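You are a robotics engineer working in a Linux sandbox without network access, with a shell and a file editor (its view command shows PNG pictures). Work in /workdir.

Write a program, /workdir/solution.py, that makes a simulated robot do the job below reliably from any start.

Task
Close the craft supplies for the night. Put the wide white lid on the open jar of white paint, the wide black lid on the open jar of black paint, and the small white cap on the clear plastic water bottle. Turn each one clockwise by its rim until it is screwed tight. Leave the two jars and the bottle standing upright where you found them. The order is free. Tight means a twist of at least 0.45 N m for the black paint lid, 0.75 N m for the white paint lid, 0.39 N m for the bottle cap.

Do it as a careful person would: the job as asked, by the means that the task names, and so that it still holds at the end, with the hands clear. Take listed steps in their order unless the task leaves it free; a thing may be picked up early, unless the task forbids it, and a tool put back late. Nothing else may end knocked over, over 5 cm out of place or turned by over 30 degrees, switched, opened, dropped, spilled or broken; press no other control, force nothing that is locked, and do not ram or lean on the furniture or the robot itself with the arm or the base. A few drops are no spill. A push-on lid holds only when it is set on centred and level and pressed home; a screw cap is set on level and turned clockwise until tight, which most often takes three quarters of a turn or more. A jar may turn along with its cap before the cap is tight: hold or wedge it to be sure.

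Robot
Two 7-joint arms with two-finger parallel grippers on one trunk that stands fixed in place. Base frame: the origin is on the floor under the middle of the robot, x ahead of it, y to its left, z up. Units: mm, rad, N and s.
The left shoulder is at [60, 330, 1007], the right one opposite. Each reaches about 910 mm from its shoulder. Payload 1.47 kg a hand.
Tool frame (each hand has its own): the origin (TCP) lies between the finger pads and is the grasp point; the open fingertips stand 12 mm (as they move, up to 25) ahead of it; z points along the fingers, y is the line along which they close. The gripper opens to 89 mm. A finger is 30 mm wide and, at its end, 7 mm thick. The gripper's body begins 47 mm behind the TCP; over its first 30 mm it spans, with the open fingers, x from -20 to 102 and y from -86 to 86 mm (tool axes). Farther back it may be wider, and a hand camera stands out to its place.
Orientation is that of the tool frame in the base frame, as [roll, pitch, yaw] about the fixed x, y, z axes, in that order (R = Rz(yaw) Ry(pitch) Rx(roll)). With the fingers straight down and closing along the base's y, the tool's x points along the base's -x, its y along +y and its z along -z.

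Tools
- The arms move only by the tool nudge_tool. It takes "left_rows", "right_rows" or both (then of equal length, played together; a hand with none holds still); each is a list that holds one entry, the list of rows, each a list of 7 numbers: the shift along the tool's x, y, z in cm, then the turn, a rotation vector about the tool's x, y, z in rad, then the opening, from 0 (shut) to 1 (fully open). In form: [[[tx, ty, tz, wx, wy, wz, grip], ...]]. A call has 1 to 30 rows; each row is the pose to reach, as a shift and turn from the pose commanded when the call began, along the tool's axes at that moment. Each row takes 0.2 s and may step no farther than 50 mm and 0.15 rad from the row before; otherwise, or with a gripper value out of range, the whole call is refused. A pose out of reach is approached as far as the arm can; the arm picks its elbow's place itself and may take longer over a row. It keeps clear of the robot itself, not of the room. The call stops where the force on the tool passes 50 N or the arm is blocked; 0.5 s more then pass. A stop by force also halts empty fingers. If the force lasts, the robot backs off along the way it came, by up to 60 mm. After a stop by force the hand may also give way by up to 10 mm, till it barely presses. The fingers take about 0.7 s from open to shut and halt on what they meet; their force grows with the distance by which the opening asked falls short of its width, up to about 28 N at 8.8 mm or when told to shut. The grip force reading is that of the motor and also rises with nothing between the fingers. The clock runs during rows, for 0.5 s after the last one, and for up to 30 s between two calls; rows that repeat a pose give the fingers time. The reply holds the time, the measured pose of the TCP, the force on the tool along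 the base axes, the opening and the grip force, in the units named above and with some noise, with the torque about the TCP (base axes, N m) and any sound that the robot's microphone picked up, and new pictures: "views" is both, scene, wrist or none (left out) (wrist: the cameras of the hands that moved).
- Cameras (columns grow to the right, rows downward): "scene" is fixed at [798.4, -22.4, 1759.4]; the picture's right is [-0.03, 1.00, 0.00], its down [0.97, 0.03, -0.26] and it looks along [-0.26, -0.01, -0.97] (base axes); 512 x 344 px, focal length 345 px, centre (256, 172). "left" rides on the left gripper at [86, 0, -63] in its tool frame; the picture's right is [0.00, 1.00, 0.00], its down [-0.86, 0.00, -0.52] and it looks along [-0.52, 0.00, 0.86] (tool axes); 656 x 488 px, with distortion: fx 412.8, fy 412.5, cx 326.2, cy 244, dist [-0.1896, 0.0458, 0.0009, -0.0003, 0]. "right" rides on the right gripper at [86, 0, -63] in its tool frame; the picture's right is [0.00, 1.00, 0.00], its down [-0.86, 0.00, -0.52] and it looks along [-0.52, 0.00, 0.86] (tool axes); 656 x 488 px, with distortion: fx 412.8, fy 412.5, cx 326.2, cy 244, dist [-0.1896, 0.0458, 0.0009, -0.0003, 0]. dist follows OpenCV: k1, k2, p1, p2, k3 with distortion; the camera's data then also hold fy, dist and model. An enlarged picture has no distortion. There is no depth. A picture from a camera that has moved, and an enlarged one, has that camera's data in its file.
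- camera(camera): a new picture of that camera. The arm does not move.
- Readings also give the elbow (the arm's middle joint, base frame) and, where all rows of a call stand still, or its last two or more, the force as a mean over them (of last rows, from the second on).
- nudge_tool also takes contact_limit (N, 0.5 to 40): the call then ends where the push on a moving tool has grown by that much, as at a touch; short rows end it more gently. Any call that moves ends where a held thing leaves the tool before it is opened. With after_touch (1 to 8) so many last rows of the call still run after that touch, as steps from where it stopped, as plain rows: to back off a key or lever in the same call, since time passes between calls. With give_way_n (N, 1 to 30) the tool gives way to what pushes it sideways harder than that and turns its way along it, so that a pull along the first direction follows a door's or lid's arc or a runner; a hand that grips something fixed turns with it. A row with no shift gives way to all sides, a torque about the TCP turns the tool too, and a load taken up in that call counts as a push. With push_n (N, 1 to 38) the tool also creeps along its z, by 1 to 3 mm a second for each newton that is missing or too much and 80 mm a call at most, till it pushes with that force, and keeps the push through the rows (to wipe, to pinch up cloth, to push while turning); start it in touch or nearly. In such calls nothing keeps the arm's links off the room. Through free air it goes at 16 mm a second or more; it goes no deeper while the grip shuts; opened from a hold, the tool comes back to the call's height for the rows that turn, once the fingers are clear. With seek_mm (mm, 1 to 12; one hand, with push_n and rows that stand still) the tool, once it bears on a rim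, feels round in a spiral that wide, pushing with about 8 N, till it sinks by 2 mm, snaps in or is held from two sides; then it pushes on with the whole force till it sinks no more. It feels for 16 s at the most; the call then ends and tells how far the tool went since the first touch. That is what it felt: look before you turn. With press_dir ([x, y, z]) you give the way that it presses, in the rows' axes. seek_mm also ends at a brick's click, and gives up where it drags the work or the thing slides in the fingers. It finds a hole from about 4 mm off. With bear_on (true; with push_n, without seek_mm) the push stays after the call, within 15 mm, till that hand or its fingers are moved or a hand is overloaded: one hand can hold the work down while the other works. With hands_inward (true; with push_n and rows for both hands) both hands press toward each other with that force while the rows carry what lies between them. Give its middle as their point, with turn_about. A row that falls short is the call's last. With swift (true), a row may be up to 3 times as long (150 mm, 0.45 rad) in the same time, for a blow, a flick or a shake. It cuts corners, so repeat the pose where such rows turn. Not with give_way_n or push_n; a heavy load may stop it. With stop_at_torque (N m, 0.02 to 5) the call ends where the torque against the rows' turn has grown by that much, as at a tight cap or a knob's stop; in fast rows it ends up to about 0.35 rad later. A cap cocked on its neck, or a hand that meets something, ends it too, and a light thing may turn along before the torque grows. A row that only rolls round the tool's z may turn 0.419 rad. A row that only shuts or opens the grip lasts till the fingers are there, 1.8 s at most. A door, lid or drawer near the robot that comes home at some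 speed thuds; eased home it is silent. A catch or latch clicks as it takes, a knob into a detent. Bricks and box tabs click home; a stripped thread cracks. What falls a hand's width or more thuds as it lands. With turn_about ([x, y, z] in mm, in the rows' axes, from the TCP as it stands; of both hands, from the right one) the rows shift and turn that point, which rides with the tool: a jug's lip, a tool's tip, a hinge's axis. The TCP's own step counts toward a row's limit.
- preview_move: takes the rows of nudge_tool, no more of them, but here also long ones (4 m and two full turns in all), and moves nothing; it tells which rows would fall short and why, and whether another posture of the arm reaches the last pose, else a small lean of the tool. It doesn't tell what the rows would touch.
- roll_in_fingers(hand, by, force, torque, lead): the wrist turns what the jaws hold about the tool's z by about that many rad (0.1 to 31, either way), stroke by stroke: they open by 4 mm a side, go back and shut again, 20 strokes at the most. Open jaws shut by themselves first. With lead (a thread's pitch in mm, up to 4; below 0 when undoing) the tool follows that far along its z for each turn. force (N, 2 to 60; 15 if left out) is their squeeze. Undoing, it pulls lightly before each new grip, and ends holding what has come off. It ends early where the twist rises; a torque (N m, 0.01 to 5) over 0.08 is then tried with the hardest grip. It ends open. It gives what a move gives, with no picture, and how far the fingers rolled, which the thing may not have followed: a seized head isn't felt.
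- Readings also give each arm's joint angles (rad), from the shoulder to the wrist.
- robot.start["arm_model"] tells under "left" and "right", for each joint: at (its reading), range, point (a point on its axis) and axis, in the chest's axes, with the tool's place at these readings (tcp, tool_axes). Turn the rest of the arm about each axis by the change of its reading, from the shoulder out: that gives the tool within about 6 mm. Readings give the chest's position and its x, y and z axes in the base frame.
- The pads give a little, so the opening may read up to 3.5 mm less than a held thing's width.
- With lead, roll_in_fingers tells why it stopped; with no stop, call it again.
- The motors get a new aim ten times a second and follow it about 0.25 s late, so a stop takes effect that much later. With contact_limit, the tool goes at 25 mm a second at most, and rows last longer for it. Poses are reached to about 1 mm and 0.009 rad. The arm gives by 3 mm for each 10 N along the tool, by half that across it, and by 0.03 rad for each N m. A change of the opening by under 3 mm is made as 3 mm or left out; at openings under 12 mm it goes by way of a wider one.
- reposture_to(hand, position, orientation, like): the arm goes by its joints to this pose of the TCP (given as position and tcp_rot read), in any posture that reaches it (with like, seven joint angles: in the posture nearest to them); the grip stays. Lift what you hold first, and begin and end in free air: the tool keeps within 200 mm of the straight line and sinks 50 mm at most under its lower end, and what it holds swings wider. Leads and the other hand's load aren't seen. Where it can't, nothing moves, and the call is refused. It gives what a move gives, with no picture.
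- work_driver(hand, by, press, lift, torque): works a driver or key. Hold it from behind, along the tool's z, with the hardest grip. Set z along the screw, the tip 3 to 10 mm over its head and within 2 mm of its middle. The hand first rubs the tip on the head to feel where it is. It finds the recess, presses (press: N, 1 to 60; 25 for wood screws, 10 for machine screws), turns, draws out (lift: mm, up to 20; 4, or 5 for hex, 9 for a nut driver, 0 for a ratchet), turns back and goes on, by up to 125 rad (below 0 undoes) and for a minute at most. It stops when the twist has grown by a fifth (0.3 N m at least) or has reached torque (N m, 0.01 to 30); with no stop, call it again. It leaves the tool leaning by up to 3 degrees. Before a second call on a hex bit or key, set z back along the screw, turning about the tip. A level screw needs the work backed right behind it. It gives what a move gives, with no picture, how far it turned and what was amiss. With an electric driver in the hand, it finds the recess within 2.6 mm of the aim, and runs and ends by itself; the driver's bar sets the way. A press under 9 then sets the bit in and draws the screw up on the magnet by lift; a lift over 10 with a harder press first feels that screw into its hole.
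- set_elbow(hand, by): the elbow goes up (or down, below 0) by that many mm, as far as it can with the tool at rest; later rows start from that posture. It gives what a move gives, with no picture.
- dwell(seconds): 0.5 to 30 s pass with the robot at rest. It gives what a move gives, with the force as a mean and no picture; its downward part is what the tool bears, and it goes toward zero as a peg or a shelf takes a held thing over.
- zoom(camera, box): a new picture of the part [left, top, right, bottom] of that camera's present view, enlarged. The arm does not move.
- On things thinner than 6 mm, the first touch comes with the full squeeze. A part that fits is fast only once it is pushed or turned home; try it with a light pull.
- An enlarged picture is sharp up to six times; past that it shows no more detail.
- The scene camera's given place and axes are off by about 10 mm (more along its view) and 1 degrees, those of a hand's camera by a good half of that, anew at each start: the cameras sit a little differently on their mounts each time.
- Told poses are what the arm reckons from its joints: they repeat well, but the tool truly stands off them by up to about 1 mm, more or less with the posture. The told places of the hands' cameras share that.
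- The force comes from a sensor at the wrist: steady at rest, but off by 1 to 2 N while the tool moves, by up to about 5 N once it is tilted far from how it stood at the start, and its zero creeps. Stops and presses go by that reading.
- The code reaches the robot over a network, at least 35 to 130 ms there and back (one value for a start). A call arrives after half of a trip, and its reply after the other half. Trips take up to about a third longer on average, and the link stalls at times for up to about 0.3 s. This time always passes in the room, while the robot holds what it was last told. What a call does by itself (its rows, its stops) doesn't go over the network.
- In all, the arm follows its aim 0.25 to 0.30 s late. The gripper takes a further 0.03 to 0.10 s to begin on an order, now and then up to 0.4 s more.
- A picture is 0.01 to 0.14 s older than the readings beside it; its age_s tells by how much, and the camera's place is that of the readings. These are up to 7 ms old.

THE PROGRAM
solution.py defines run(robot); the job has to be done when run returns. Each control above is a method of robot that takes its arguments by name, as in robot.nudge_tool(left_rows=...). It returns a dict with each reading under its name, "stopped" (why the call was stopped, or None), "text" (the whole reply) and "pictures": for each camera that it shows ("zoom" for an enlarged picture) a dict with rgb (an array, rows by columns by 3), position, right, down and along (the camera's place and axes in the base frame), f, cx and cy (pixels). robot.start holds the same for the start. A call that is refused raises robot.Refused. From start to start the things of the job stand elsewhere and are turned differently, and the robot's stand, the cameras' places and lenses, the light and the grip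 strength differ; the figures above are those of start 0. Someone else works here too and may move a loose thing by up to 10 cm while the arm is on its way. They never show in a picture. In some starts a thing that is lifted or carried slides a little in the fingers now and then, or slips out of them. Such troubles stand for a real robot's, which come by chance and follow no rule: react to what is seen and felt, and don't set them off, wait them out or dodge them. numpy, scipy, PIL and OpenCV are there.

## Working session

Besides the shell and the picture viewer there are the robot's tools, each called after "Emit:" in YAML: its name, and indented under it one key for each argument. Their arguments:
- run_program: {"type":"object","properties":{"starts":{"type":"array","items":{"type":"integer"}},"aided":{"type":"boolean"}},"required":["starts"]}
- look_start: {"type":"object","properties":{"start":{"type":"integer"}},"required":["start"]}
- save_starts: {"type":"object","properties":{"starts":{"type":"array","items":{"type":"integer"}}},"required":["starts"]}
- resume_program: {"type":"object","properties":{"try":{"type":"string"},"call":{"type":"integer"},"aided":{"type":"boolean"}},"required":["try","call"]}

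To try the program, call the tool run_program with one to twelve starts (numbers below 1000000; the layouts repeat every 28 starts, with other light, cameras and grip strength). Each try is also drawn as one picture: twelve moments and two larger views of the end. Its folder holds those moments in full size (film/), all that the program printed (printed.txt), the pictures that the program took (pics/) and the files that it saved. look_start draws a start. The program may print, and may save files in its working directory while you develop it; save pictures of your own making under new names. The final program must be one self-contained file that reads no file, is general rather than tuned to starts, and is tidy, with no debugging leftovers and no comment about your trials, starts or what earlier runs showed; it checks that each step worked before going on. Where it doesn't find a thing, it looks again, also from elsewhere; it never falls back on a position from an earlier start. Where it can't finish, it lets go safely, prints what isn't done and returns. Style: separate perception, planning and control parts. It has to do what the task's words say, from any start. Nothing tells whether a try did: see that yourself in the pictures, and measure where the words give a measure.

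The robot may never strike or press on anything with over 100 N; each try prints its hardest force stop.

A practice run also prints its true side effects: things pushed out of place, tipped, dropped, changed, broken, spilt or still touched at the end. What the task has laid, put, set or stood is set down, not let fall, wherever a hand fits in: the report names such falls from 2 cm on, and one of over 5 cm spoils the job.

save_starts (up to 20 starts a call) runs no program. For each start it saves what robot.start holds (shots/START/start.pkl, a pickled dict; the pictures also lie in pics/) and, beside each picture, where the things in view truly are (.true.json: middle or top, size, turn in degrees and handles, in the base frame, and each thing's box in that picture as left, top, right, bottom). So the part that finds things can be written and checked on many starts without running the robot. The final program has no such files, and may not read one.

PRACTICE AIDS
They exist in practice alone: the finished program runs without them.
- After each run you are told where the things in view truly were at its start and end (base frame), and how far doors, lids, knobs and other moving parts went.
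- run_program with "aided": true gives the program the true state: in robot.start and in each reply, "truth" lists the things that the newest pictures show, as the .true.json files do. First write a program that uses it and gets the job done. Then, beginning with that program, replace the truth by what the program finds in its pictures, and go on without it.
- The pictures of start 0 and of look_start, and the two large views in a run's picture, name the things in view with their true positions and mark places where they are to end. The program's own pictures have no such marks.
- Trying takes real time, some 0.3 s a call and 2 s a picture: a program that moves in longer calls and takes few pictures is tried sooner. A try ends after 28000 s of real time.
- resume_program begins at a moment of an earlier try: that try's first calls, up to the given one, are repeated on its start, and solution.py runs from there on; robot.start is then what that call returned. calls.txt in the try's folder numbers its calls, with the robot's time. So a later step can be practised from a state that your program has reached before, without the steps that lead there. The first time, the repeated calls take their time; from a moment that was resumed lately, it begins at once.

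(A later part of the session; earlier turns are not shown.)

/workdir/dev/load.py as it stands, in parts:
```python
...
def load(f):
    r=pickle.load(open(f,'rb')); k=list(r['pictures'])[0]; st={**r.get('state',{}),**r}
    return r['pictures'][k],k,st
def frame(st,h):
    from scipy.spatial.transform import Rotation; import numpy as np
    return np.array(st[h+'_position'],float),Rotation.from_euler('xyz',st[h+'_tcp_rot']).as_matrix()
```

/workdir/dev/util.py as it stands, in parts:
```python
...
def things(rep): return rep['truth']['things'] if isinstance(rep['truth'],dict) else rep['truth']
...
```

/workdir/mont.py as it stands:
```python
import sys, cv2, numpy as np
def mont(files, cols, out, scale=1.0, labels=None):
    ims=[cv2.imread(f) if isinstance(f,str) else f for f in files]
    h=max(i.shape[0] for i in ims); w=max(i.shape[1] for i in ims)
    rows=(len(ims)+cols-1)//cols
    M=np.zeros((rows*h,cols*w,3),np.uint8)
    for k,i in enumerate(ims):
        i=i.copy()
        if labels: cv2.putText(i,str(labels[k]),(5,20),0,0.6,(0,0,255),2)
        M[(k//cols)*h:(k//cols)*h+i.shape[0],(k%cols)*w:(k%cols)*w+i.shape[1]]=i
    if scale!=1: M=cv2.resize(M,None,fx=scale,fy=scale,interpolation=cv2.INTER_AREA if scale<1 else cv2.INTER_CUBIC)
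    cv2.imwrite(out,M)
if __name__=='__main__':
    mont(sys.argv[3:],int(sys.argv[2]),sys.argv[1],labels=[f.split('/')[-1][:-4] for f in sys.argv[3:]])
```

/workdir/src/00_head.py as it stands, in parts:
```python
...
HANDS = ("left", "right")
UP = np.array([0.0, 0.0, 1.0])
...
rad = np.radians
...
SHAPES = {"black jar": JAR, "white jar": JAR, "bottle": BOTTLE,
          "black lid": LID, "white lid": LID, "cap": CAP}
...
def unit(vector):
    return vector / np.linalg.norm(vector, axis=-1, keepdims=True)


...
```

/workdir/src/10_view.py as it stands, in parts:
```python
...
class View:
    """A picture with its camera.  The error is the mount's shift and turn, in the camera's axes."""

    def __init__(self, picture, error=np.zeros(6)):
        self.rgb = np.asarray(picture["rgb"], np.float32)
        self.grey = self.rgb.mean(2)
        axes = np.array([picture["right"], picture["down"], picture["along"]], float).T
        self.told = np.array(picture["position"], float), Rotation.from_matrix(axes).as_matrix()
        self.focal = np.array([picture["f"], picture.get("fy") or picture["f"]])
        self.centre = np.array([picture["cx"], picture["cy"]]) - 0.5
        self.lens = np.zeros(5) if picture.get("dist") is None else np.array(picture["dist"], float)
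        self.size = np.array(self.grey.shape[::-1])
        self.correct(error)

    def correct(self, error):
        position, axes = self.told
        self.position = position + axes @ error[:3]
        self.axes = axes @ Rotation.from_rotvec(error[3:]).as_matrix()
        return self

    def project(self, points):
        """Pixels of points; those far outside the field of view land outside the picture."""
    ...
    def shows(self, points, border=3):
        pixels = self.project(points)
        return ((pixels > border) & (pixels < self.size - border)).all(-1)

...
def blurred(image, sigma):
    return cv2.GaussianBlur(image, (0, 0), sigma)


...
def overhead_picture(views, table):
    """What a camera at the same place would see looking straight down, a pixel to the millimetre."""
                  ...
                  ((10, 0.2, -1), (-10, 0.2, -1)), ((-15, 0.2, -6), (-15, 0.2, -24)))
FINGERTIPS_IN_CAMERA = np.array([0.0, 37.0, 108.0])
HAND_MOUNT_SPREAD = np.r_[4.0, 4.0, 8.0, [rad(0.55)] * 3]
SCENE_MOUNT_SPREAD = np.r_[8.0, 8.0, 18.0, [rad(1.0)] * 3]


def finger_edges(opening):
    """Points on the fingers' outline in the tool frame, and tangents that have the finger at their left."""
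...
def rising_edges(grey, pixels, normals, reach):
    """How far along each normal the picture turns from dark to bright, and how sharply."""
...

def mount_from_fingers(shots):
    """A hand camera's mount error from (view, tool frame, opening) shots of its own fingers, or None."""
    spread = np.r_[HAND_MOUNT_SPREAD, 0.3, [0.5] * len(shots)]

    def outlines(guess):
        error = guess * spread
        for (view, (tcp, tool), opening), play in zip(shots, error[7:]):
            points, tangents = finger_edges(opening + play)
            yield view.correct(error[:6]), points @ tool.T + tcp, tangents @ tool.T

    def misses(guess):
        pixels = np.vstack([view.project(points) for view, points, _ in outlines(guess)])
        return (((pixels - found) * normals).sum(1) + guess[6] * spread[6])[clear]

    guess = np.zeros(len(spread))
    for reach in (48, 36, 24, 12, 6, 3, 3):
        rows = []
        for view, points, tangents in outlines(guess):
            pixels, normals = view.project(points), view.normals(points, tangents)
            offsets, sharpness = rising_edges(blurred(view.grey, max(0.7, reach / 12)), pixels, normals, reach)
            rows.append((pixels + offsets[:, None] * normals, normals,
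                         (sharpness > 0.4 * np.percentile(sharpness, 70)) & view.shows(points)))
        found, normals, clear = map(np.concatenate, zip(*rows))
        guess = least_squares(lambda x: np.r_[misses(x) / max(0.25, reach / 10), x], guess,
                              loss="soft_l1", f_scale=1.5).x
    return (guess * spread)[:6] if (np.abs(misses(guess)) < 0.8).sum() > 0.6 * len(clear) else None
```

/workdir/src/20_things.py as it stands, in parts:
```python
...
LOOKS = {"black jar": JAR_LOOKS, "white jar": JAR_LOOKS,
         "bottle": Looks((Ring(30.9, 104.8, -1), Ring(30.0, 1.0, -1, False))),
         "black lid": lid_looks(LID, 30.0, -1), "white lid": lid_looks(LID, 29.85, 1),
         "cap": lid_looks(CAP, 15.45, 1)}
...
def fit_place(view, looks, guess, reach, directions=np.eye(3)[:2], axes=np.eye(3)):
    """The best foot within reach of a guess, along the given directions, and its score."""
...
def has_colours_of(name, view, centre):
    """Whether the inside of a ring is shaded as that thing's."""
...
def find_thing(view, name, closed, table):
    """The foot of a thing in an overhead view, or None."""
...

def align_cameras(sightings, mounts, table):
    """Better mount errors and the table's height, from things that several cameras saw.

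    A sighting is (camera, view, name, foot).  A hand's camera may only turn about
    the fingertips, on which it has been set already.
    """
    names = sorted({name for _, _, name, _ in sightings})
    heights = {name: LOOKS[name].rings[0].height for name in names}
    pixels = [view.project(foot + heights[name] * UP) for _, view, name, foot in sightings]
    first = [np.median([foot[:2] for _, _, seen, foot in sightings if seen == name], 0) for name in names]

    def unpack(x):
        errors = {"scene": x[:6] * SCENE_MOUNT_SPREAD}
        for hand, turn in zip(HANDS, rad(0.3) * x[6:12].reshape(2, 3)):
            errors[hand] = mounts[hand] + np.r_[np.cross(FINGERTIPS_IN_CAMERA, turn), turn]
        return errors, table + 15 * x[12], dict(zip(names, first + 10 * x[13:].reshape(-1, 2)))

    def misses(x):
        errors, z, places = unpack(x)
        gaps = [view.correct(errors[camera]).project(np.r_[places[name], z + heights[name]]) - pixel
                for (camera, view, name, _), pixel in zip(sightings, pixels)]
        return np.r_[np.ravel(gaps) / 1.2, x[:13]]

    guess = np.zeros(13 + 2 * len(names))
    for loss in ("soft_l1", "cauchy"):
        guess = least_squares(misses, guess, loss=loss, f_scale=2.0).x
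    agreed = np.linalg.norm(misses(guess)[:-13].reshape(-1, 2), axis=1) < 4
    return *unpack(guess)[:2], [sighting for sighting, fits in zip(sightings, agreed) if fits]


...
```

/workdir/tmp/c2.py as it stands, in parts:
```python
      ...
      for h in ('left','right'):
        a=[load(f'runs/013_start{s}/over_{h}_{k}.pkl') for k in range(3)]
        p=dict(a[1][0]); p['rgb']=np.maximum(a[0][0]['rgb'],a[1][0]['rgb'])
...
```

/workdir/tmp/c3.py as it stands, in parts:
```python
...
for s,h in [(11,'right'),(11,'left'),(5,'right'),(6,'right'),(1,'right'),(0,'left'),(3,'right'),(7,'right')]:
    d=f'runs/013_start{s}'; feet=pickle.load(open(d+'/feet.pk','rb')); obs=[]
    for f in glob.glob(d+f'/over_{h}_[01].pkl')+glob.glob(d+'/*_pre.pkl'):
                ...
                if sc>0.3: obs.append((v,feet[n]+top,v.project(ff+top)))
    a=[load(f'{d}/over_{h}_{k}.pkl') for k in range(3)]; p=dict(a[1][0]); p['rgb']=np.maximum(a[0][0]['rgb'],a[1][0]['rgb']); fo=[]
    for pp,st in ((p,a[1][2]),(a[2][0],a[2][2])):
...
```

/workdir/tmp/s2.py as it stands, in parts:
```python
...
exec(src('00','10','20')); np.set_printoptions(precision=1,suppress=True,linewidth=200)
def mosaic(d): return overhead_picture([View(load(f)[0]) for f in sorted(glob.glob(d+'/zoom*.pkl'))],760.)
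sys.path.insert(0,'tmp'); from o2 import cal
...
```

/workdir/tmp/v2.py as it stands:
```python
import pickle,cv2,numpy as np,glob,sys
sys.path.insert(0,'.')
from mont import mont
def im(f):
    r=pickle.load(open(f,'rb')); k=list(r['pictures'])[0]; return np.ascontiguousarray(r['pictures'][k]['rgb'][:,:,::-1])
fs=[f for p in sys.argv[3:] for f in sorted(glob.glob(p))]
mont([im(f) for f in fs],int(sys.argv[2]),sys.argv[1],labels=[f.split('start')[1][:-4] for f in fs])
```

```bash
cd /workdir && cp -r src tmp/src_ctx2 && python3 - <<'EOF'
import re
p='src/10_view.py'; s=open(p).read()
s=s.replace('''    """A picture with its camera.  The error is the mount's shift and turn, in the camera's axes."""

    def __init__(self, picture, error=np.zeros(6)):''','''    """A picture with its camera.

    A camera's error is its shift and turn in its own axes, the shift of the
    picture's centre, and the part by which the focal length is longer than told.
    """

    def __init__(self, picture, error=np.zeros(9)):''')
s=s.replace('''        self.told = np.array(picture["position"], float), Rotation.from_matrix(axes).as_matrix()
        self.focal = np.array([picture["f"], picture.get("fy") or picture["f"]])
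        self.centre = np.array([picture["cx"], picture["cy"]]) - 0.5
''','''        self.told = (np.array(picture["position"], float), Rotation.from_matrix(axes).as_matrix(),
                     np.array([picture["cx"], picture["cy"]]) - 0.5,
                     np.array([picture["f"], picture.get("fy") or picture["f"]]))
''')
s=s.replace('''        position, axes = self.told
        self.position = position + axes @ error[:3]
        self.axes = axes @ Rotation.from_rotvec(error[3:]).as_matrix()
''','''        position, axes, centre, focal = self.told
        self.position = position + axes @ error[:3]
        self.axes = axes @ Rotation.from_rotvec(error[3:6]).as_matrix()
        self.centre, self.focal = centre + error[6:8], focal * (1 + error[8])
''')
s=s.replace('''FINGERTIPS_IN_CAMERA = np.array([0.0, 37.0, 108.0])
HAND_MOUNT_SPREAD = np.r_[4.0, 4.0, 8.0, [rad(0.55)] * 3]
SCENE_MOUNT_SPREAD = np.r_[8.0, 8.0, 18.0, [rad(1.0)] * 3]
''','''HAND_CAMERA_SPREAD = np.r_[4.0, 4.0, 8.0, [rad(0.55)] * 3, 7.0, 7.0, 0.01]
SCENE_CAMERA_SPREAD = np.r_[8.0, 8.0, 18.0, [rad(1.0)] * 3, 15.0, 15.0, 0.01]


@dataclass(frozen=True)
class Calibration:
    """A camera's error as far as it is known.  The columns of doubt span what is still open."""
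    error: np.ndarray
    doubt: np.ndarray

    @classmethod
    def unknown(cls, spread):
        return cls(np.zeros(9), np.diag(spread))
''')
i=s.index('def mount_from_fingers')
s=s[:i]+'''def calibrate_on_fingers(shots):
    """A hand camera's calibration from (view, tool frame, opening) shots of its own fingers."""
    spread = np.r_[HAND_CAMERA_SPREAD, 0.3, [0.6] * len(shots)]

    def outlines(guess):
        error = guess * spread
        for (view, (tcp, tool), opening), play in zip(shots, error[10:]):
            points, tangents = finger_edges(opening + play)
            yield view.correct(error[:9]), points @ tool.T + tcp, tangents @ tool.T

    def misses(guess):
        pixels = np.vstack([view.project(points) for view, points, _ in outlines(guess)])
        return (((pixels - found) * normals).sum(1) + guess[9] * spread[9])[clear]

    guess = np.zeros(len(spread))
    for reach in (48, 36, 24, 12, 6, 3, 3):
        rows = []
        for view, points, tangents in outlines(guess):
            pixels, normals = view.project(points), view.normals(points, tangents)
            offsets, sharpness = rising_edges(blurred(view.grey, max(0.7, reach / 12)), pixels, normals, reach)
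            rows.append((pixels + offsets[:, None] * normals, normals,
                         (sharpness > 0.4 * np.percentile(sharpness, 70)) & view.shows(points)))
        found, normals, clear = map(np.concatenate, zip(*rows))
        fit = least_squares(lambda x: np.r_[misses(x) / max(0.5, reach / 10), x], guess, loss="soft_l1")
        guess = fit.x
    if (np.abs(misses(guess)) < 0.8).sum() < 0.6 * len(clear):
        return Calibration.unknown(HAND_CAMERA_SPREAD)
    covariance = np.linalg.inv(fit.jac.T @ fit.jac)[:9, :9]
    return Calibration((guess * spread)[:9], spread[:9, None] * np.linalg.cholesky(covariance))
'''
open(p,'w').write(s)

p='src/20_things.py'; s=open(p).read()
i=s.index('def align_cameras'); j=s.index('# =====',i)
s=s[:i]+'''def align_cameras(sightings, calibrations, table):
    """The cameras' errors and the table's height, from (camera, view, name, foot) sightings of the same things."""
    names = sorted({name for _, _, name, _ in sightings})
    heights = {name: LOOKS[name].rings[0].height for name in names}
    pixels = [view.project(foot + heights[name] * UP) for _, view, name, foot in sightings]
    first = [np.median([foot[:2] for _, _, seen, foot in sightings if seen == name], 0) for name in names]
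    fixed = 9 * len(calibrations) + 1

    def unpack(x):
        errors = {camera: known.error + known.doubt @ part
                  for (camera, known), part in zip(calibrations.items(), x[1:fixed].reshape(-1, 9))}
        return errors, table + 15 * x[0], dict(zip(names, first + 10 * x[fixed:].reshape(-1, 2)))

    def misses(x):
        errors, z, places = unpack(x)
        gaps = [view.correct(errors[camera]).project(np.r_[places[name], z + heights[name]]) - pixel
                for (camera, view, name, _), pixel in zip(sightings, pixels)]
        return np.r_[np.ravel(gaps) / 0.8, x[:fixed]]

    guess = np.zeros(fixed + 2 * len(names))
    for loss in ("soft_l1", "cauchy"):
        guess = least_squares(misses, guess, loss=loss, f_scale=2.5).x
    return unpack(guess)[:2]


'''+s[j:]
open(p,'w').write(s)
EOF
cat > tmp/s4.py <<'EOF'
import sys; sys.path.insert(0,'dev'); from load import *
exec(src('00','10','20')); np.set_printoptions(precision=1,suppress=True,linewidth=200)
def mosaic(d): return overhead_picture([View(load(f)[0]) for f in sorted(glob.glob(d+'/zoom*.pkl'))],760.)
def cal(s,h):
    a=[load(f'runs/013_start{s}/over_{h}_{k}.pkl') for k in range(3)]
    p=dict(a[1][0]); p['rgb']=np.maximum(a[0][0]['rgb'],a[1][0]['rgb'])
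    return calibrate_on_fingers([(View(p),frame(a[1][2],h),a[1][2][h+'_width']),(View(a[2][0]),frame(a[2][2],h),a[2][2][h+'_width'])])
E={}; pre={n:[] for n in SHAPES}
for s in range(12):
    t=time.time(); d=f'runs/013_start{s}'; feet=pickle.load(open(d+'/feet.pk','rb')); v=View(mosaic(d)); M={h:cal(s,h) for h in HANDS}; M['scene']=Calibration.unknown(SCENE_CAMERA_SPREAD)
    S=[('scene',v,n,find_thing(v,n,(),760.)) for n in SHAPES]
    for h,k in product(HANDS,(0,1)):
        w=View(load(f'{d}/over_{h}_{k}.pkl')[0],M[h].error); o=View(overhead_picture([w],760.))
        for n in SHAPES:
            f=find_thing(o,n,(),760.)
            if f is not None and np.linalg.norm(f-S[list(SHAPES).index(n)][3])<90: S.append((h,w,n,fit_place(w,LOOKS[n],f,2.)[0]))
    M2,z=align_cameras(S,M,760.); v.correct(M2['scene']); F={n:find_thing(v,n,(),z) for n in SHAPES}; E[s]=(M2,z)
    print(s,len(S),'z %.1f'%z,np.array([np.linalg.norm((F[n]-feet[n])[:2]) for n in F]),M2['left'][6:]*[1,1,100],M2['right'][6:]*[1,1,100],M2['scene'][6:]*[1,1,100],'%.1fs'%(time.time()-t))
    for n in SHAPES:
        if not os.path.exists(f'{d}/{n}_pre.pkl'): continue
        p,h,st=load(f'{d}/{n}_pre.pkl'); w=View(p,M2[h]); g=np.r_[feet[n][:2],z]
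        f,sc=fit_place(w,LOOKS[n],g+[9,-7,0],30); f3,sc3=fit_place(w,LOOKS[n],f,3,np.eye(3))
        fw=unit(np.r_[(feet[n]-w.position)[:2],0]); B=np.array([fw,np.cross(UP,fw),UP])
        false=max(fit_place(w,LOOKS[n],g+a*B[0]+b*B[1],30)[1] for a,b in ((45,0),(-45,0),(0,45),(0,-45)))
        pre[n].append(np.r_[(B@(f-feet[n]))[:2],B@(f3-feet[n]),sc*10,false*10])
pickle.dump(E,open('tmp/cal4.pk','wb'))
for n,o in pre.items(): o=np.array(o); print(n); print(np.c_[o.T,o.mean(0),o.std(0)])
EOF
time python3 tmp/s4.py
```

```text
0 25 z 758.5 [0.6 0.7 0.2 1.3 0.7 0.4] [-8.1  3.  -0.1] [-2.5 -1.4  0.3] [ 7.6 16.1  0.4] 4.2s
1 23 z 761.5 [1.  0.7 1.  0.7 0.7 0.7] [-1.4  1.8 -0.6] [-1.3  1.2 -0.2] [ -7.7 -12.3  -0.3] 4.1s
2 23 z 761.3 [0.3 0.5 0.8 0.4 0.5 0.6] [ 5.  -1.8 -0.1] [ 2.8 -1.3 -0.6] [ 7.2  2.7 -0.2] 4.0s
3 22 z 760.8 [1.  0.7 1.  0.9 1.5 1.6] [ 1.4  0.7 -0. ] [-1.   2.1 -0.1] [-0.8  1.2  0.2] 3.8s
4 23 z 760.1 [0.6 0.6 0.8 0.1 0.5 0.8] [-6.8 -0.6 -0. ] [-0.9  0.  -0.2] [ 4.9 -6.6 -0. ] 4.3s
5 20 z 762.5 [1.1 0.7 1.7 1.1 1.4 1.9] [ 4.1 -3.6 -0.3] [-5.  -1.2  0.3] [-4.9  3.7 -0.1] 4.1s
6 19 z 761.0 [2.2 1.  2.7 1.8 0.9 1.1] [-4.8  2.9  0.1] [-8.2 -3.2 -0.2] [-1.7  1.6 -0.8] 4.0s
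7 18 z 761.3 [1.3 1.7 1.6 0.3 1.9 1. ] [1.2 3.7 0.3] [6.5 0.2 0.1] [-3.3  1.9  0. ] 3.9s
8 19 z 762.1 [0.5 0.4 2.6 0.6 0.9 0.7] [-2.6 -0.9  0. ] [-1.6 -1.2  0.1] [-2.  -0.6 -0.4] 3.9s
9 21 z 760.7 [1.3 0.9 0.6 0.6 0.4 0.2] [-6.1  1.4 -0.3] [ 1.2 -0.1  0.1] [ 1.7  1.8 -0. ] 3.8s
10 16 z 760.2 [0.5 1.8 1.8 1.1 1.4 0.2] [-0.8  3.2  0.2] [ 2.1 -2.9 -0.2] [6.1 5.3 0.7] 3.6s
11 13 z 760.5 [2.7 1.6 1.  3.1 2.3 2.6] [-13.2  -3.2  -0.7] [-5.6 -7.2 -0.1] [2.2 3.7 0.1] 3.6s
black jar
[[ 0.1 -1.6 -0.9 -0.5 -0.6 -2.1 -0.  -0.4 -2.4 -2.3 -0.3  1.2 -0.8  1. ]
 [ 0.6 -0.3 -1.1  0.1  0.5 -0.5 -0.1 -0.1 -0.4  1.  -1.2 -0.5 -0.2  0.6]
 [-0.4 -0.5  0.8 -0.  -0.1  0.4  1.2 -0.4  0.  -1.4  0.6  2.4  0.2  0.9]
 [ 0.7 -0.3 -1.5  0.1  0.4  0.   0.  -0.1 -0.   1.  -1.2 -0.6 -0.1  0.7]
 [-1.1  0.3 -0.6  0.3 -0.5 -0.2 -0.9  1.2 -0.6 -1.1 -0.9 -2.2 -0.5  0.8]
 [ 5.9  6.7  4.9  5.5  6.1  3.9  4.9  7.   3.7  4.3  5.2  4.7  5.2  1. ]
 [ 1.6  6.7  1.9  5.5  1.7  3.9  4.9  1.9  3.7  1.8  1.7  2.2  3.1  1.7]]
white jar
[[ 0.6 -0.  -1.3 -0.7  0.1 -2.7 -0.6 -0.9 -0.4 -0.8  0.2 -4.1 -0.9  1.3]
 [ 0.6  1.4 -0.1  0.1 -0.2  0.2  0.4 -0.2  0.8  0.7 -0.4  0.5  0.3  0.5]
 [-0.3 -0.4 -0.7 -0.1  0.2  0.1  0.5  0.4  0.6 -0.4  0.5 -1.1 -0.1  0.5]
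 [ 0.6  1.4 -0.1  0.  -0.1 -0.5  0.4 -0.3  0.7  0.7 -0.5  1.2  0.3  0.6]
 [-0.6  2.3  0.5  0.1 -0.6 -0.7 -0.2 -0.1  0.4  0.2 -0.1 -2.7 -0.1  1.1]
 [ 4.4  5.1  4.2  4.6  5.3  3.2  4.2  4.2  4.   4.3  4.4  2.8  4.2  0.7]
 [ 1.9  1.9  1.4  4.6  5.3  1.7  1.1  1.7  1.1  4.3  1.2  2.9  2.4  1.4]]
bottle
[[ 0.5 52.9 -2.9  0.5 -0.8 -3.3 -0.9 -0.9 -1.7  2.2  0.8 -3.   3.6 14.9]
 [ 0.5 17.7 -0.7  0.3  0.1 -1.   0.5 -0.2 -1.2  0.7 -0.4  1.2  1.5  4.9]
 [ 0.3 59.2  1.3  1.5  0.1  0.7  0.8  0.9  1.5  1.3  1.8  0.1  5.8 16.1]
 [ 0.4 19.4 -1.8  0.3  0.1  0.3  0.6 -0.3 -0.5  0.6 -0.4  1.8  1.7  5.4]
 [-1.4 -2.3 -2.8 -0.2 -0.7 -0.9 -0.5 -0.4 -0.7  1.6 -0.7 -2.2 -0.9  1.1]
 [ 5.   2.2  2.   4.3  5.3  2.9  4.   4.4  2.3  3.1  3.9  2.9  3.5  1.1]
 [ 1.9  2.2  2.   1.2  1.2  2.9  1.1  2.6  1.6  3.1  1.5  1.5  1.9  0.6]]
black lid
[[ 0.5  0.  -1.4 -0.7 -0.5 -1.8 -3.2  1.4 -2.9  1.5  1.9 -1.1 -0.5  1.6]
 [-1.5 -0.2 -1.4  0.9 -1.5  1.3  1.4 -0.6  0.2 -1.5  1.3 -1.4 -0.2  1.2]
 [-0.7 -0.1 -0.1 -0.  -0.5  1.6  0.8  1.4  0.4  0.8  2.7  1.6  0.7  1. ]
 [-1.5 -0.2 -1.4  1.  -1.5  1.3  1.3 -0.6  0.3 -1.4  1.3 -1.4 -0.2  1.2]
 [-0.2  1.6  0.   0.1  0.1  0.2 -1.5  1.2 -0.   1.4 -0.5 -1.4  0.1  0.9]
 [ 5.7  6.3  5.   5.9  6.3  3.8  3.2  5.9  3.5  5.6  5.7  4.4  5.1  1.1]
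 [ 2.   3.1  5.   1.9  6.3  3.8  3.2  5.9  3.5  5.2  4.4  4.4  4.1  1.4]]
white lid
[[ 1.5 -3.9 -3.1 -3.  -0.8 -3.9 -0.9 -2.3 -1.6 -1.7 -2.2 -3.  -2.1  1.4]
 [ 0.6  0.7  0.6 -0.9  1.1 -0.3  0.   0.6  1.   0.4  0.1 -0.1  0.3  0.5]
 [-0.1 -3.2 -1.3 -0.8 -1.  -1.1 -0.4 -0.1 -0.4 -0.2 -0.7 -0.7 -0.8  0.8]
 [ 0.5  0.7  0.4 -0.5  1.1  0.4  0.2  0.7  0.9  0.6 -0.1 -0.3  0.4  0.5]
 [ 0.5  0.8 -0.8 -1.   0.2 -0.3  0.3 -0.9  0.9 -0.7 -1.2 -1.5 -0.3  0.8]
 [ 2.7  3.2  2.6  2.6  3.1  2.7  3.2  3.   3.2  2.7  3.5  3.1  3.   0.3]
 [ 2.7  3.2  2.3  2.4  1.2  2.7  3.2  1.4  1.3  1.4  3.5  3.1  2.4  0.8]]
cap
[[ 0.8 -0.3 -1.7 -1.1 -0.7 -2.2  1.2 -2.8  0.8  1.6 -1.1 -0.5  1.4]
 [-1.2 -0.  -1.7  1.2 -1.9  1.6 -0.6 -0.6 -1.   1.5 -1.5 -0.4  1.2]
 [ 0.2  1.4 -0.   0.8  0.3  1.3  1.9  0.5  0.9  3.1  1.3  1.1  0.9]
 [-1.1 -0.1 -1.7  1.2 -1.8  1.3 -0.5 -0.9 -1.   1.4 -1.6 -0.4  1.2]
 [-0.8 -0.  -0.2 -0.6 -0.8 -2.4  0.6 -0.9  0.6 -1.2 -1.7 -0.7  0.9]
 [ 3.4  3.6  3.6  3.7  4.   2.4  4.   2.9  3.6  3.4  3.6  3.5  0.4]
 [ 1.6  1.5  3.6  3.7  1.5  1.6  4.   1.9  1.4  1.8  3.6  2.4  1. ]]
real	2m6.370s
user	2m11.956s
sys	0m1.702s
```

```bash
cd /workdir && python3 tmp/v2.py tmp/m1.png 4 'runs/013_start[0-9]/bottle_pre.pkl' 'runs/013_start1[01]/bottle_pre.pkl' && python3 -c "
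import cv2; im=cv2.imread('tmp/m1.png'); print(im.shape); cv2.imwrite('tmp/m1.png',cv2.resize(im,None,fx=0.72,fy=0.72,interpolation=cv2.INTER_AREA))"
```

```text
(1464, 2624, 3)
```

View /workdir/tmp/m1.png

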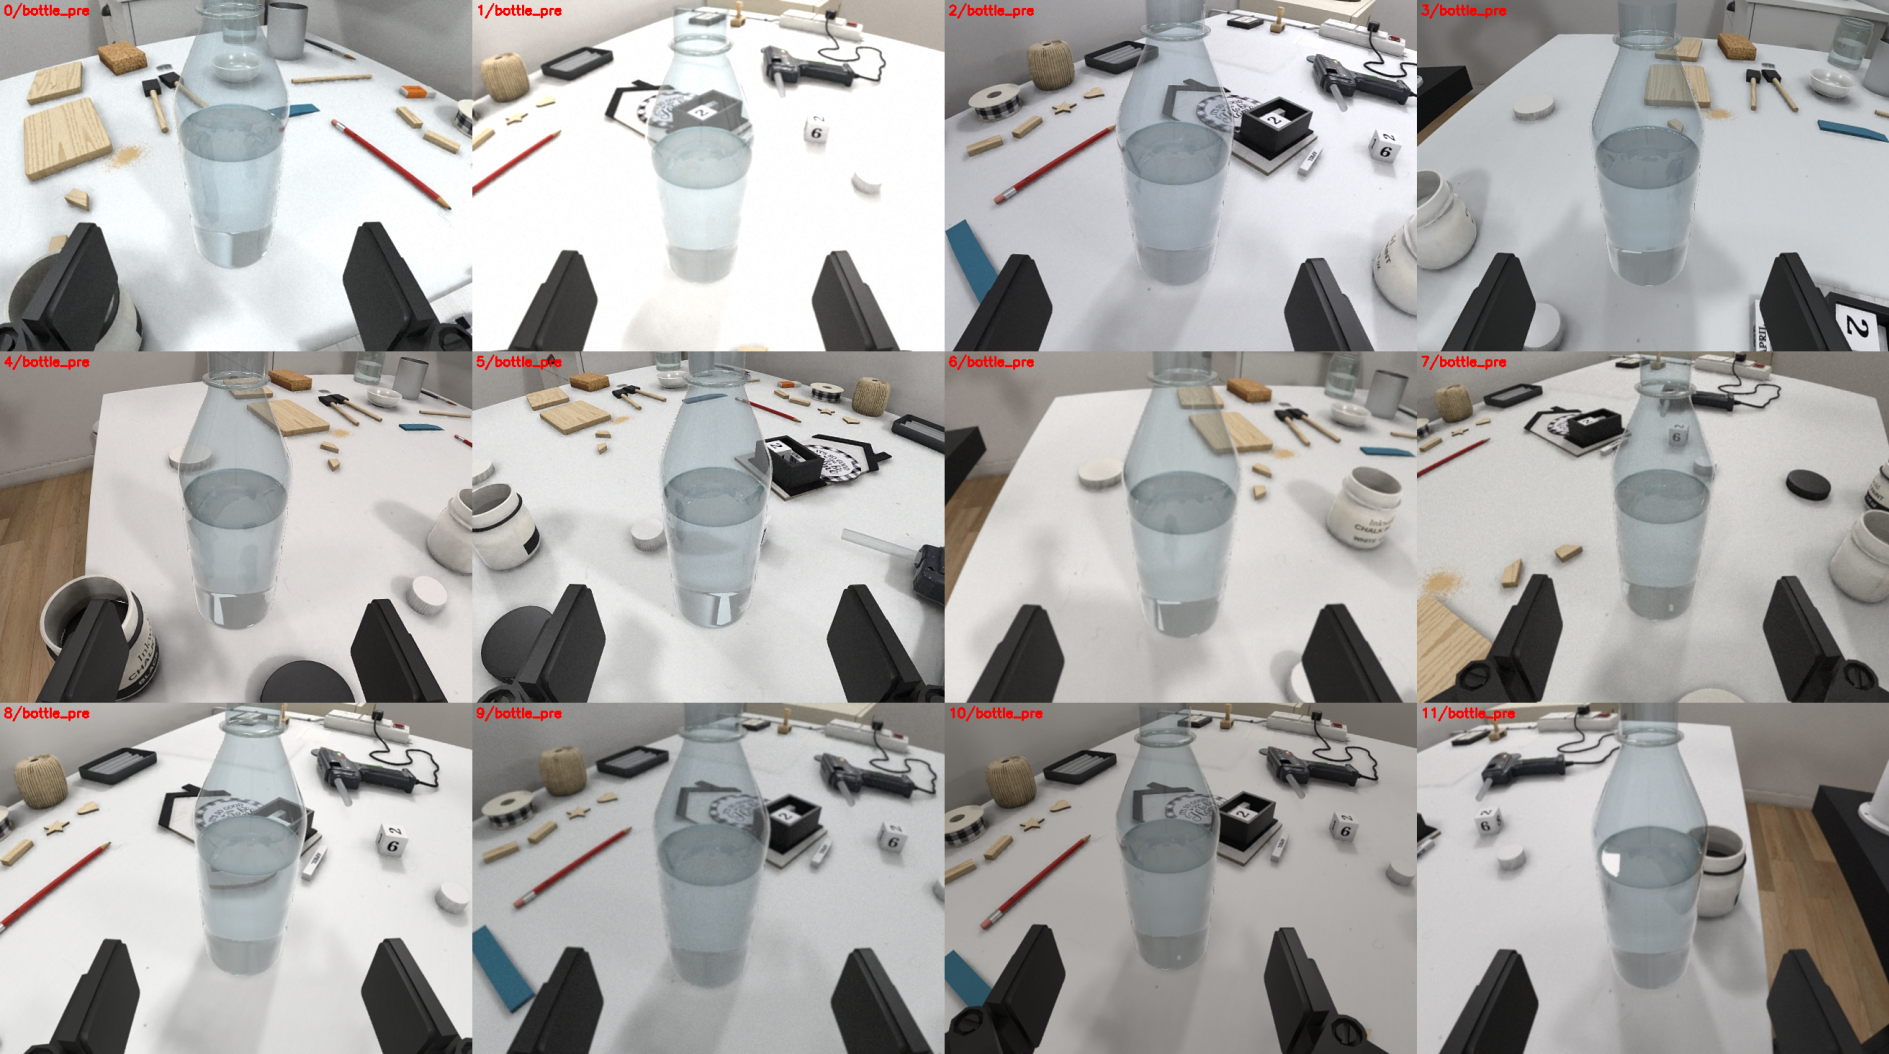

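```bash
cd /workdir && cat > tmp/s5.py <<'EOF'
import sys; sys.path.insert(0,'dev'); from load import *
exec(src('00','10','20')); np.set_printoptions(precision=1,suppress=True,linewidth=200)
E=pickle.load(open('tmp/cal4.pk','rb'))
def fit_near(view,looks,guess,reach):
    top=looks.rings[0].height*UP; ray=unit(guess+top-view.position); across=unit(np.cross(ray,view.axes[:,1]))
    best=max((fit_place(view,looks,guess+d*ray,reach) for d in (-3,0,3)),key=lambda f:f[1])[0]
    ray=unit(best+top-view.position)
    return (*fit_place(view,looks,best,1.0,[across,np.cross(ray,across),5*ray]),ray)
for n in SHAPES:
  o=[]; t=time.time()
  for s in range(12):
    d=f'runs/013_start{s}'; feet=pickle.load(open(d+'/feet.pk','rb')); M2,z=E[s]
    if not os.path.exists(f'{d}/{n}_pre.pkl'): continue
    p,h,st=load(f'{d}/{n}_pre.pkl'); w=View(p,M2[h]); g=np.r_[feet[n][:2],z]
    f,sc,ray=fit_near(w,LOOKS[n],g+[3,-3,0],12)
    fw=unit(np.r_[(feet[n]-w.position)[:2],0]); B=np.array([fw,np.cross(UP,fw),UP])
    f2=f+0.3*ray*(z-f[2])/ray[2]
    fs=[fit_near(w,LOOKS[n],g+a*B[0]+b*B[1],12) for a,b in ((25,0),(-25,0),(0,25),(0,-25),(50,0),(-60,20))]
    col=lambda f:has_colours_of(n,w,f+LOOKS[n].rings[0].height*UP)
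    o.append(np.r_[B@(f-feet[n]),(B@(f2-feet[n]))[[0,2]],sc*10,max(x[1] for x in fs)*10,col(f),sum(col(x[0]) for x in fs)])
  o=np.array(o); print(n,'%.2f'%((time.time()-t)/84)); print(np.c_[o.T,o.mean(0),o.std(0)])
EOF
time python3 tmp/s5.py
```

```text
black jar 0.14
[[-0.3 -0.4  0.8  0.1 -0.2  0.5  1.2 -0.4  0.1 -1.5  0.4  2.4  0.2  0.9]
 [ 0.7 -0.3 -1.5  0.1  0.5  0.1  0.  -0.1 -0.   1.  -1.1 -0.5 -0.1  0.7]
 [-1.1  0.2 -0.6  0.2 -0.4 -0.2 -1.   1.3 -0.7 -0.8 -0.7 -2.  -0.5  0.8]
 [-0.1 -0.8  0.2 -0.1 -0.4 -0.4  0.8 -0.4 -0.8 -1.7  0.2  1.9 -0.2  0.9]
 [-1.2  0.6 -0.   0.4 -0.2  0.6 -0.4  1.3  0.1 -0.4 -0.4 -1.2 -0.1  0.7]
 [ 6.   7.   6.3  5.6  6.2  5.7  5.9  7.   5.3  4.9  5.4  5.9  5.9  0.6]
 [ 2.8  2.6  2.7  2.7  2.8  2.8  2.6  1.9  2.2  2.6  2.7  1.7  2.5  0.4]
 [ 1.   1.   1.   1.   1.   1.   1.   1.   1.   1.   1.   1.   1.   0. ]
 [ 1.   3.   2.   2.   3.   2.   3.   1.   2.   3.   4.   3.   2.4  0.9]]
white jar 0.13
[[-0.3 -0.5 -0.6  0.1  0.2  0.1  0.3  0.3  0.6 -0.4  0.4 -1.2 -0.1  0.5]
 [ 0.6  1.4 -0.  -0.  -0.1 -0.5  0.4 -0.3  0.7  0.7 -0.5  1.2  0.3  0.6]
 [-0.6  2.4  0.4 -0.  -0.5 -0.7  0.  -0.   0.4  0.3 -0.  -2.7 -0.1  1.1]
 [ 0.  -0.3 -0.8 -0.2  0.2 -0.9  0.  -0.1  0.2 -0.6  0.4 -2.2 -0.4  0.7]
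 [-0.9  2.1  0.7  0.2 -0.3  0.3  0.3  0.4  0.9  0.4  0.  -1.7  0.2  0.9]
 [ 4.7  5.2  4.4  4.8  5.5  4.6  4.5  4.5  4.5  4.4  4.4  4.6  4.7  0.3]
 [ 1.4  1.8  1.8  1.2  1.2  1.3  1.1  1.1  1.3  1.2  1.2  1.4  1.3  0.2]
 [ 1.   1.   1.   1.   1.   1.   1.   1.   1.   1.   1.   1.   1.   0. ]
 [ 0.   1.   1.   3.   0.   1.   3.   0.   0.   1.   1.   0.   0.9  1. ]]
bottle 0.08
[[ 0.3  0.7  1.9  1.6 -0.1  0.9  1.   0.9  1.6  1.3  1.8  0.   1.   0.6]
 [ 0.4  0.4 -1.9  0.3  0.1  0.3  0.5 -0.3 -0.5  0.6 -0.4  1.9  0.1  0.8]
 [-1.3 -3.  -3.3 -0.3 -0.6 -1.  -0.7 -0.4 -0.7  1.6 -0.7 -2.1 -1.1  1.2]
 [ 0.3 -1.1 -0.1  1.1 -0.3 -0.6  0.2  0.1  0.4  1.7  1.4 -1.1  0.2  0.9]
 [-1.4 -1.6 -1.9  0.  -0.4  0.  -0.2  0.1  0.1  1.3 -0.5 -1.3 -0.5  0.9]
 [ 5.   3.7  4.8  4.9  5.5  5.5  4.8  5.2  3.7  3.3  4.1  4.4  4.6  0.7]
 [ 1.1  1.8  2.6  1.3  1.3  5.   1.1  1.4  1.7  1.3  1.5  1.7  1.8  1. ]
 [ 1.   1.   1.   1.   1.   1.   1.   1.   1.   1.   1.   1.   1.   0. ]
 [ 4.   2.   6.   6.   5.   6.   5.   5.   5.   5.   4.   4.   4.8  1.1]]
black lid 0.09
[[-0.7 -0.  -0.2 -0.1 -0.5  1.6  0.7  1.4  0.4  0.9  2.6  1.4  0.6  0.9]
 [-1.4 -0.2 -1.3  1.  -1.5  1.3  1.3 -0.6  0.3 -1.4  1.3 -1.4 -0.2  1.1]
 [-0.1  1.6  0.1  0.2  0.1  0.3 -1.5  1.2  0.1  1.3 -0.4 -1.2  0.1  0.9]
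 [-0.3 -0.  -0.6 -0.3 -0.5  0.8 -0.2  1.4 -0.4  1.1  2.4  0.8  0.4  0.9]
 [-0.5  1.6  0.5  0.4  0.1  0.9 -0.7  1.2  0.7  1.1 -0.3 -0.7  0.4  0.8]
 [ 6.3  6.3  5.7  6.2  6.3  6.4  5.4  5.9  5.2  5.9  5.8  5.9  5.9  0.4]
 [ 2.3  3.   2.5  2.6  2.9  2.7  2.3  2.7  2.1  2.   2.8  2.8  2.6  0.3]
 [ 1.   1.   1.   1.   1.   1.   1.   1.   1.   1.   1.   1.   1.   0. ]
 [ 3.   3.   3.   1.   3.   2.   3.   4.   3.   4.   3.   3.   2.9  0.8]]
white lid 0.09
[[-0.  -3.3 -1.4 -0.8 -1.  -1.2 -0.2 -0.1 -0.5 -0.1 -0.8 -0.6 -0.8  0.9]
 [ 0.5  0.7  0.4 -0.6  1.1  0.4  0.2  0.7  1.   0.6 -0.  -0.3  0.4  0.5]
 [ 0.5  0.9 -0.7 -1.   0.3 -0.2  0.1 -1.   0.9 -0.7 -1.  -1.6 -0.3  0.8]
 [ 0.7 -3.6 -2.2 -1.5 -1.  -2.2 -0.5 -0.8 -0.9 -0.6 -1.3 -1.3 -1.3  1. ]
 [-0.1  1.1 -0.1 -0.5  0.2  0.6  0.4 -0.3  1.3 -0.3 -0.7 -0.9  0.1  0.6]
 [ 3.2  3.3  3.6  3.6  3.1  3.6  3.3  3.4  3.6  3.   4.   3.6  3.4  0.3]
 [ 1.5  1.7  1.8  1.8  1.6  1.9  1.9  1.9  1.8  1.7  2.   1.9  1.8  0.1]
 [ 0.   1.   1.   1.   1.   1.   0.   1.   1.   1.   1.   1.   0.8  0.4]
 [ 3.   6.   6.   6.   4.   5.   2.   6.   4.   3.   5.   5.   4.6  1.3]]
cap 0.09
[[-0.   1.4 -0.1  0.6  0.5  1.1  1.9  0.5  1.   3.1  1.2  1.   0.9]
 [-1.1 -0.2 -1.7  1.2 -1.8  1.3 -0.5 -0.9 -1.   1.4 -1.6 -0.5  1.2]
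 [-0.6 -0.1 -0.2 -0.5 -0.9 -2.3  0.6 -1.   0.5 -1.1 -1.7 -0.7  0.8]
 [ 0.3  0.8 -0.6  0.1  0.1 -0.1  1.6 -0.6  0.9  2.6  0.4  0.5  0.9]
 [-0.9  0.4  0.3 -0.1 -0.6 -1.3  0.8 -0.   0.5 -0.7 -1.  -0.2  0.7]
 [ 3.5  3.8  3.8  3.8  4.1  3.1  4.   3.3  3.6  3.5  4.   3.7  0.3]
 [ 1.8  1.9  1.8  1.8  1.9  1.8  1.9  1.7  1.7  2.   1.9  1.8  0.1]
 [ 1.   0.   1.   1.   1.   1.   1.   1.   1.   1.   1.   0.9  0.3]
 [ 4.   5.   5.   3.   5.   3.   5.   4.   4.   4.   5.   4.3  0.7]]
real	0m51.630s
user	0m49.599s
sys	0m3.205s
```

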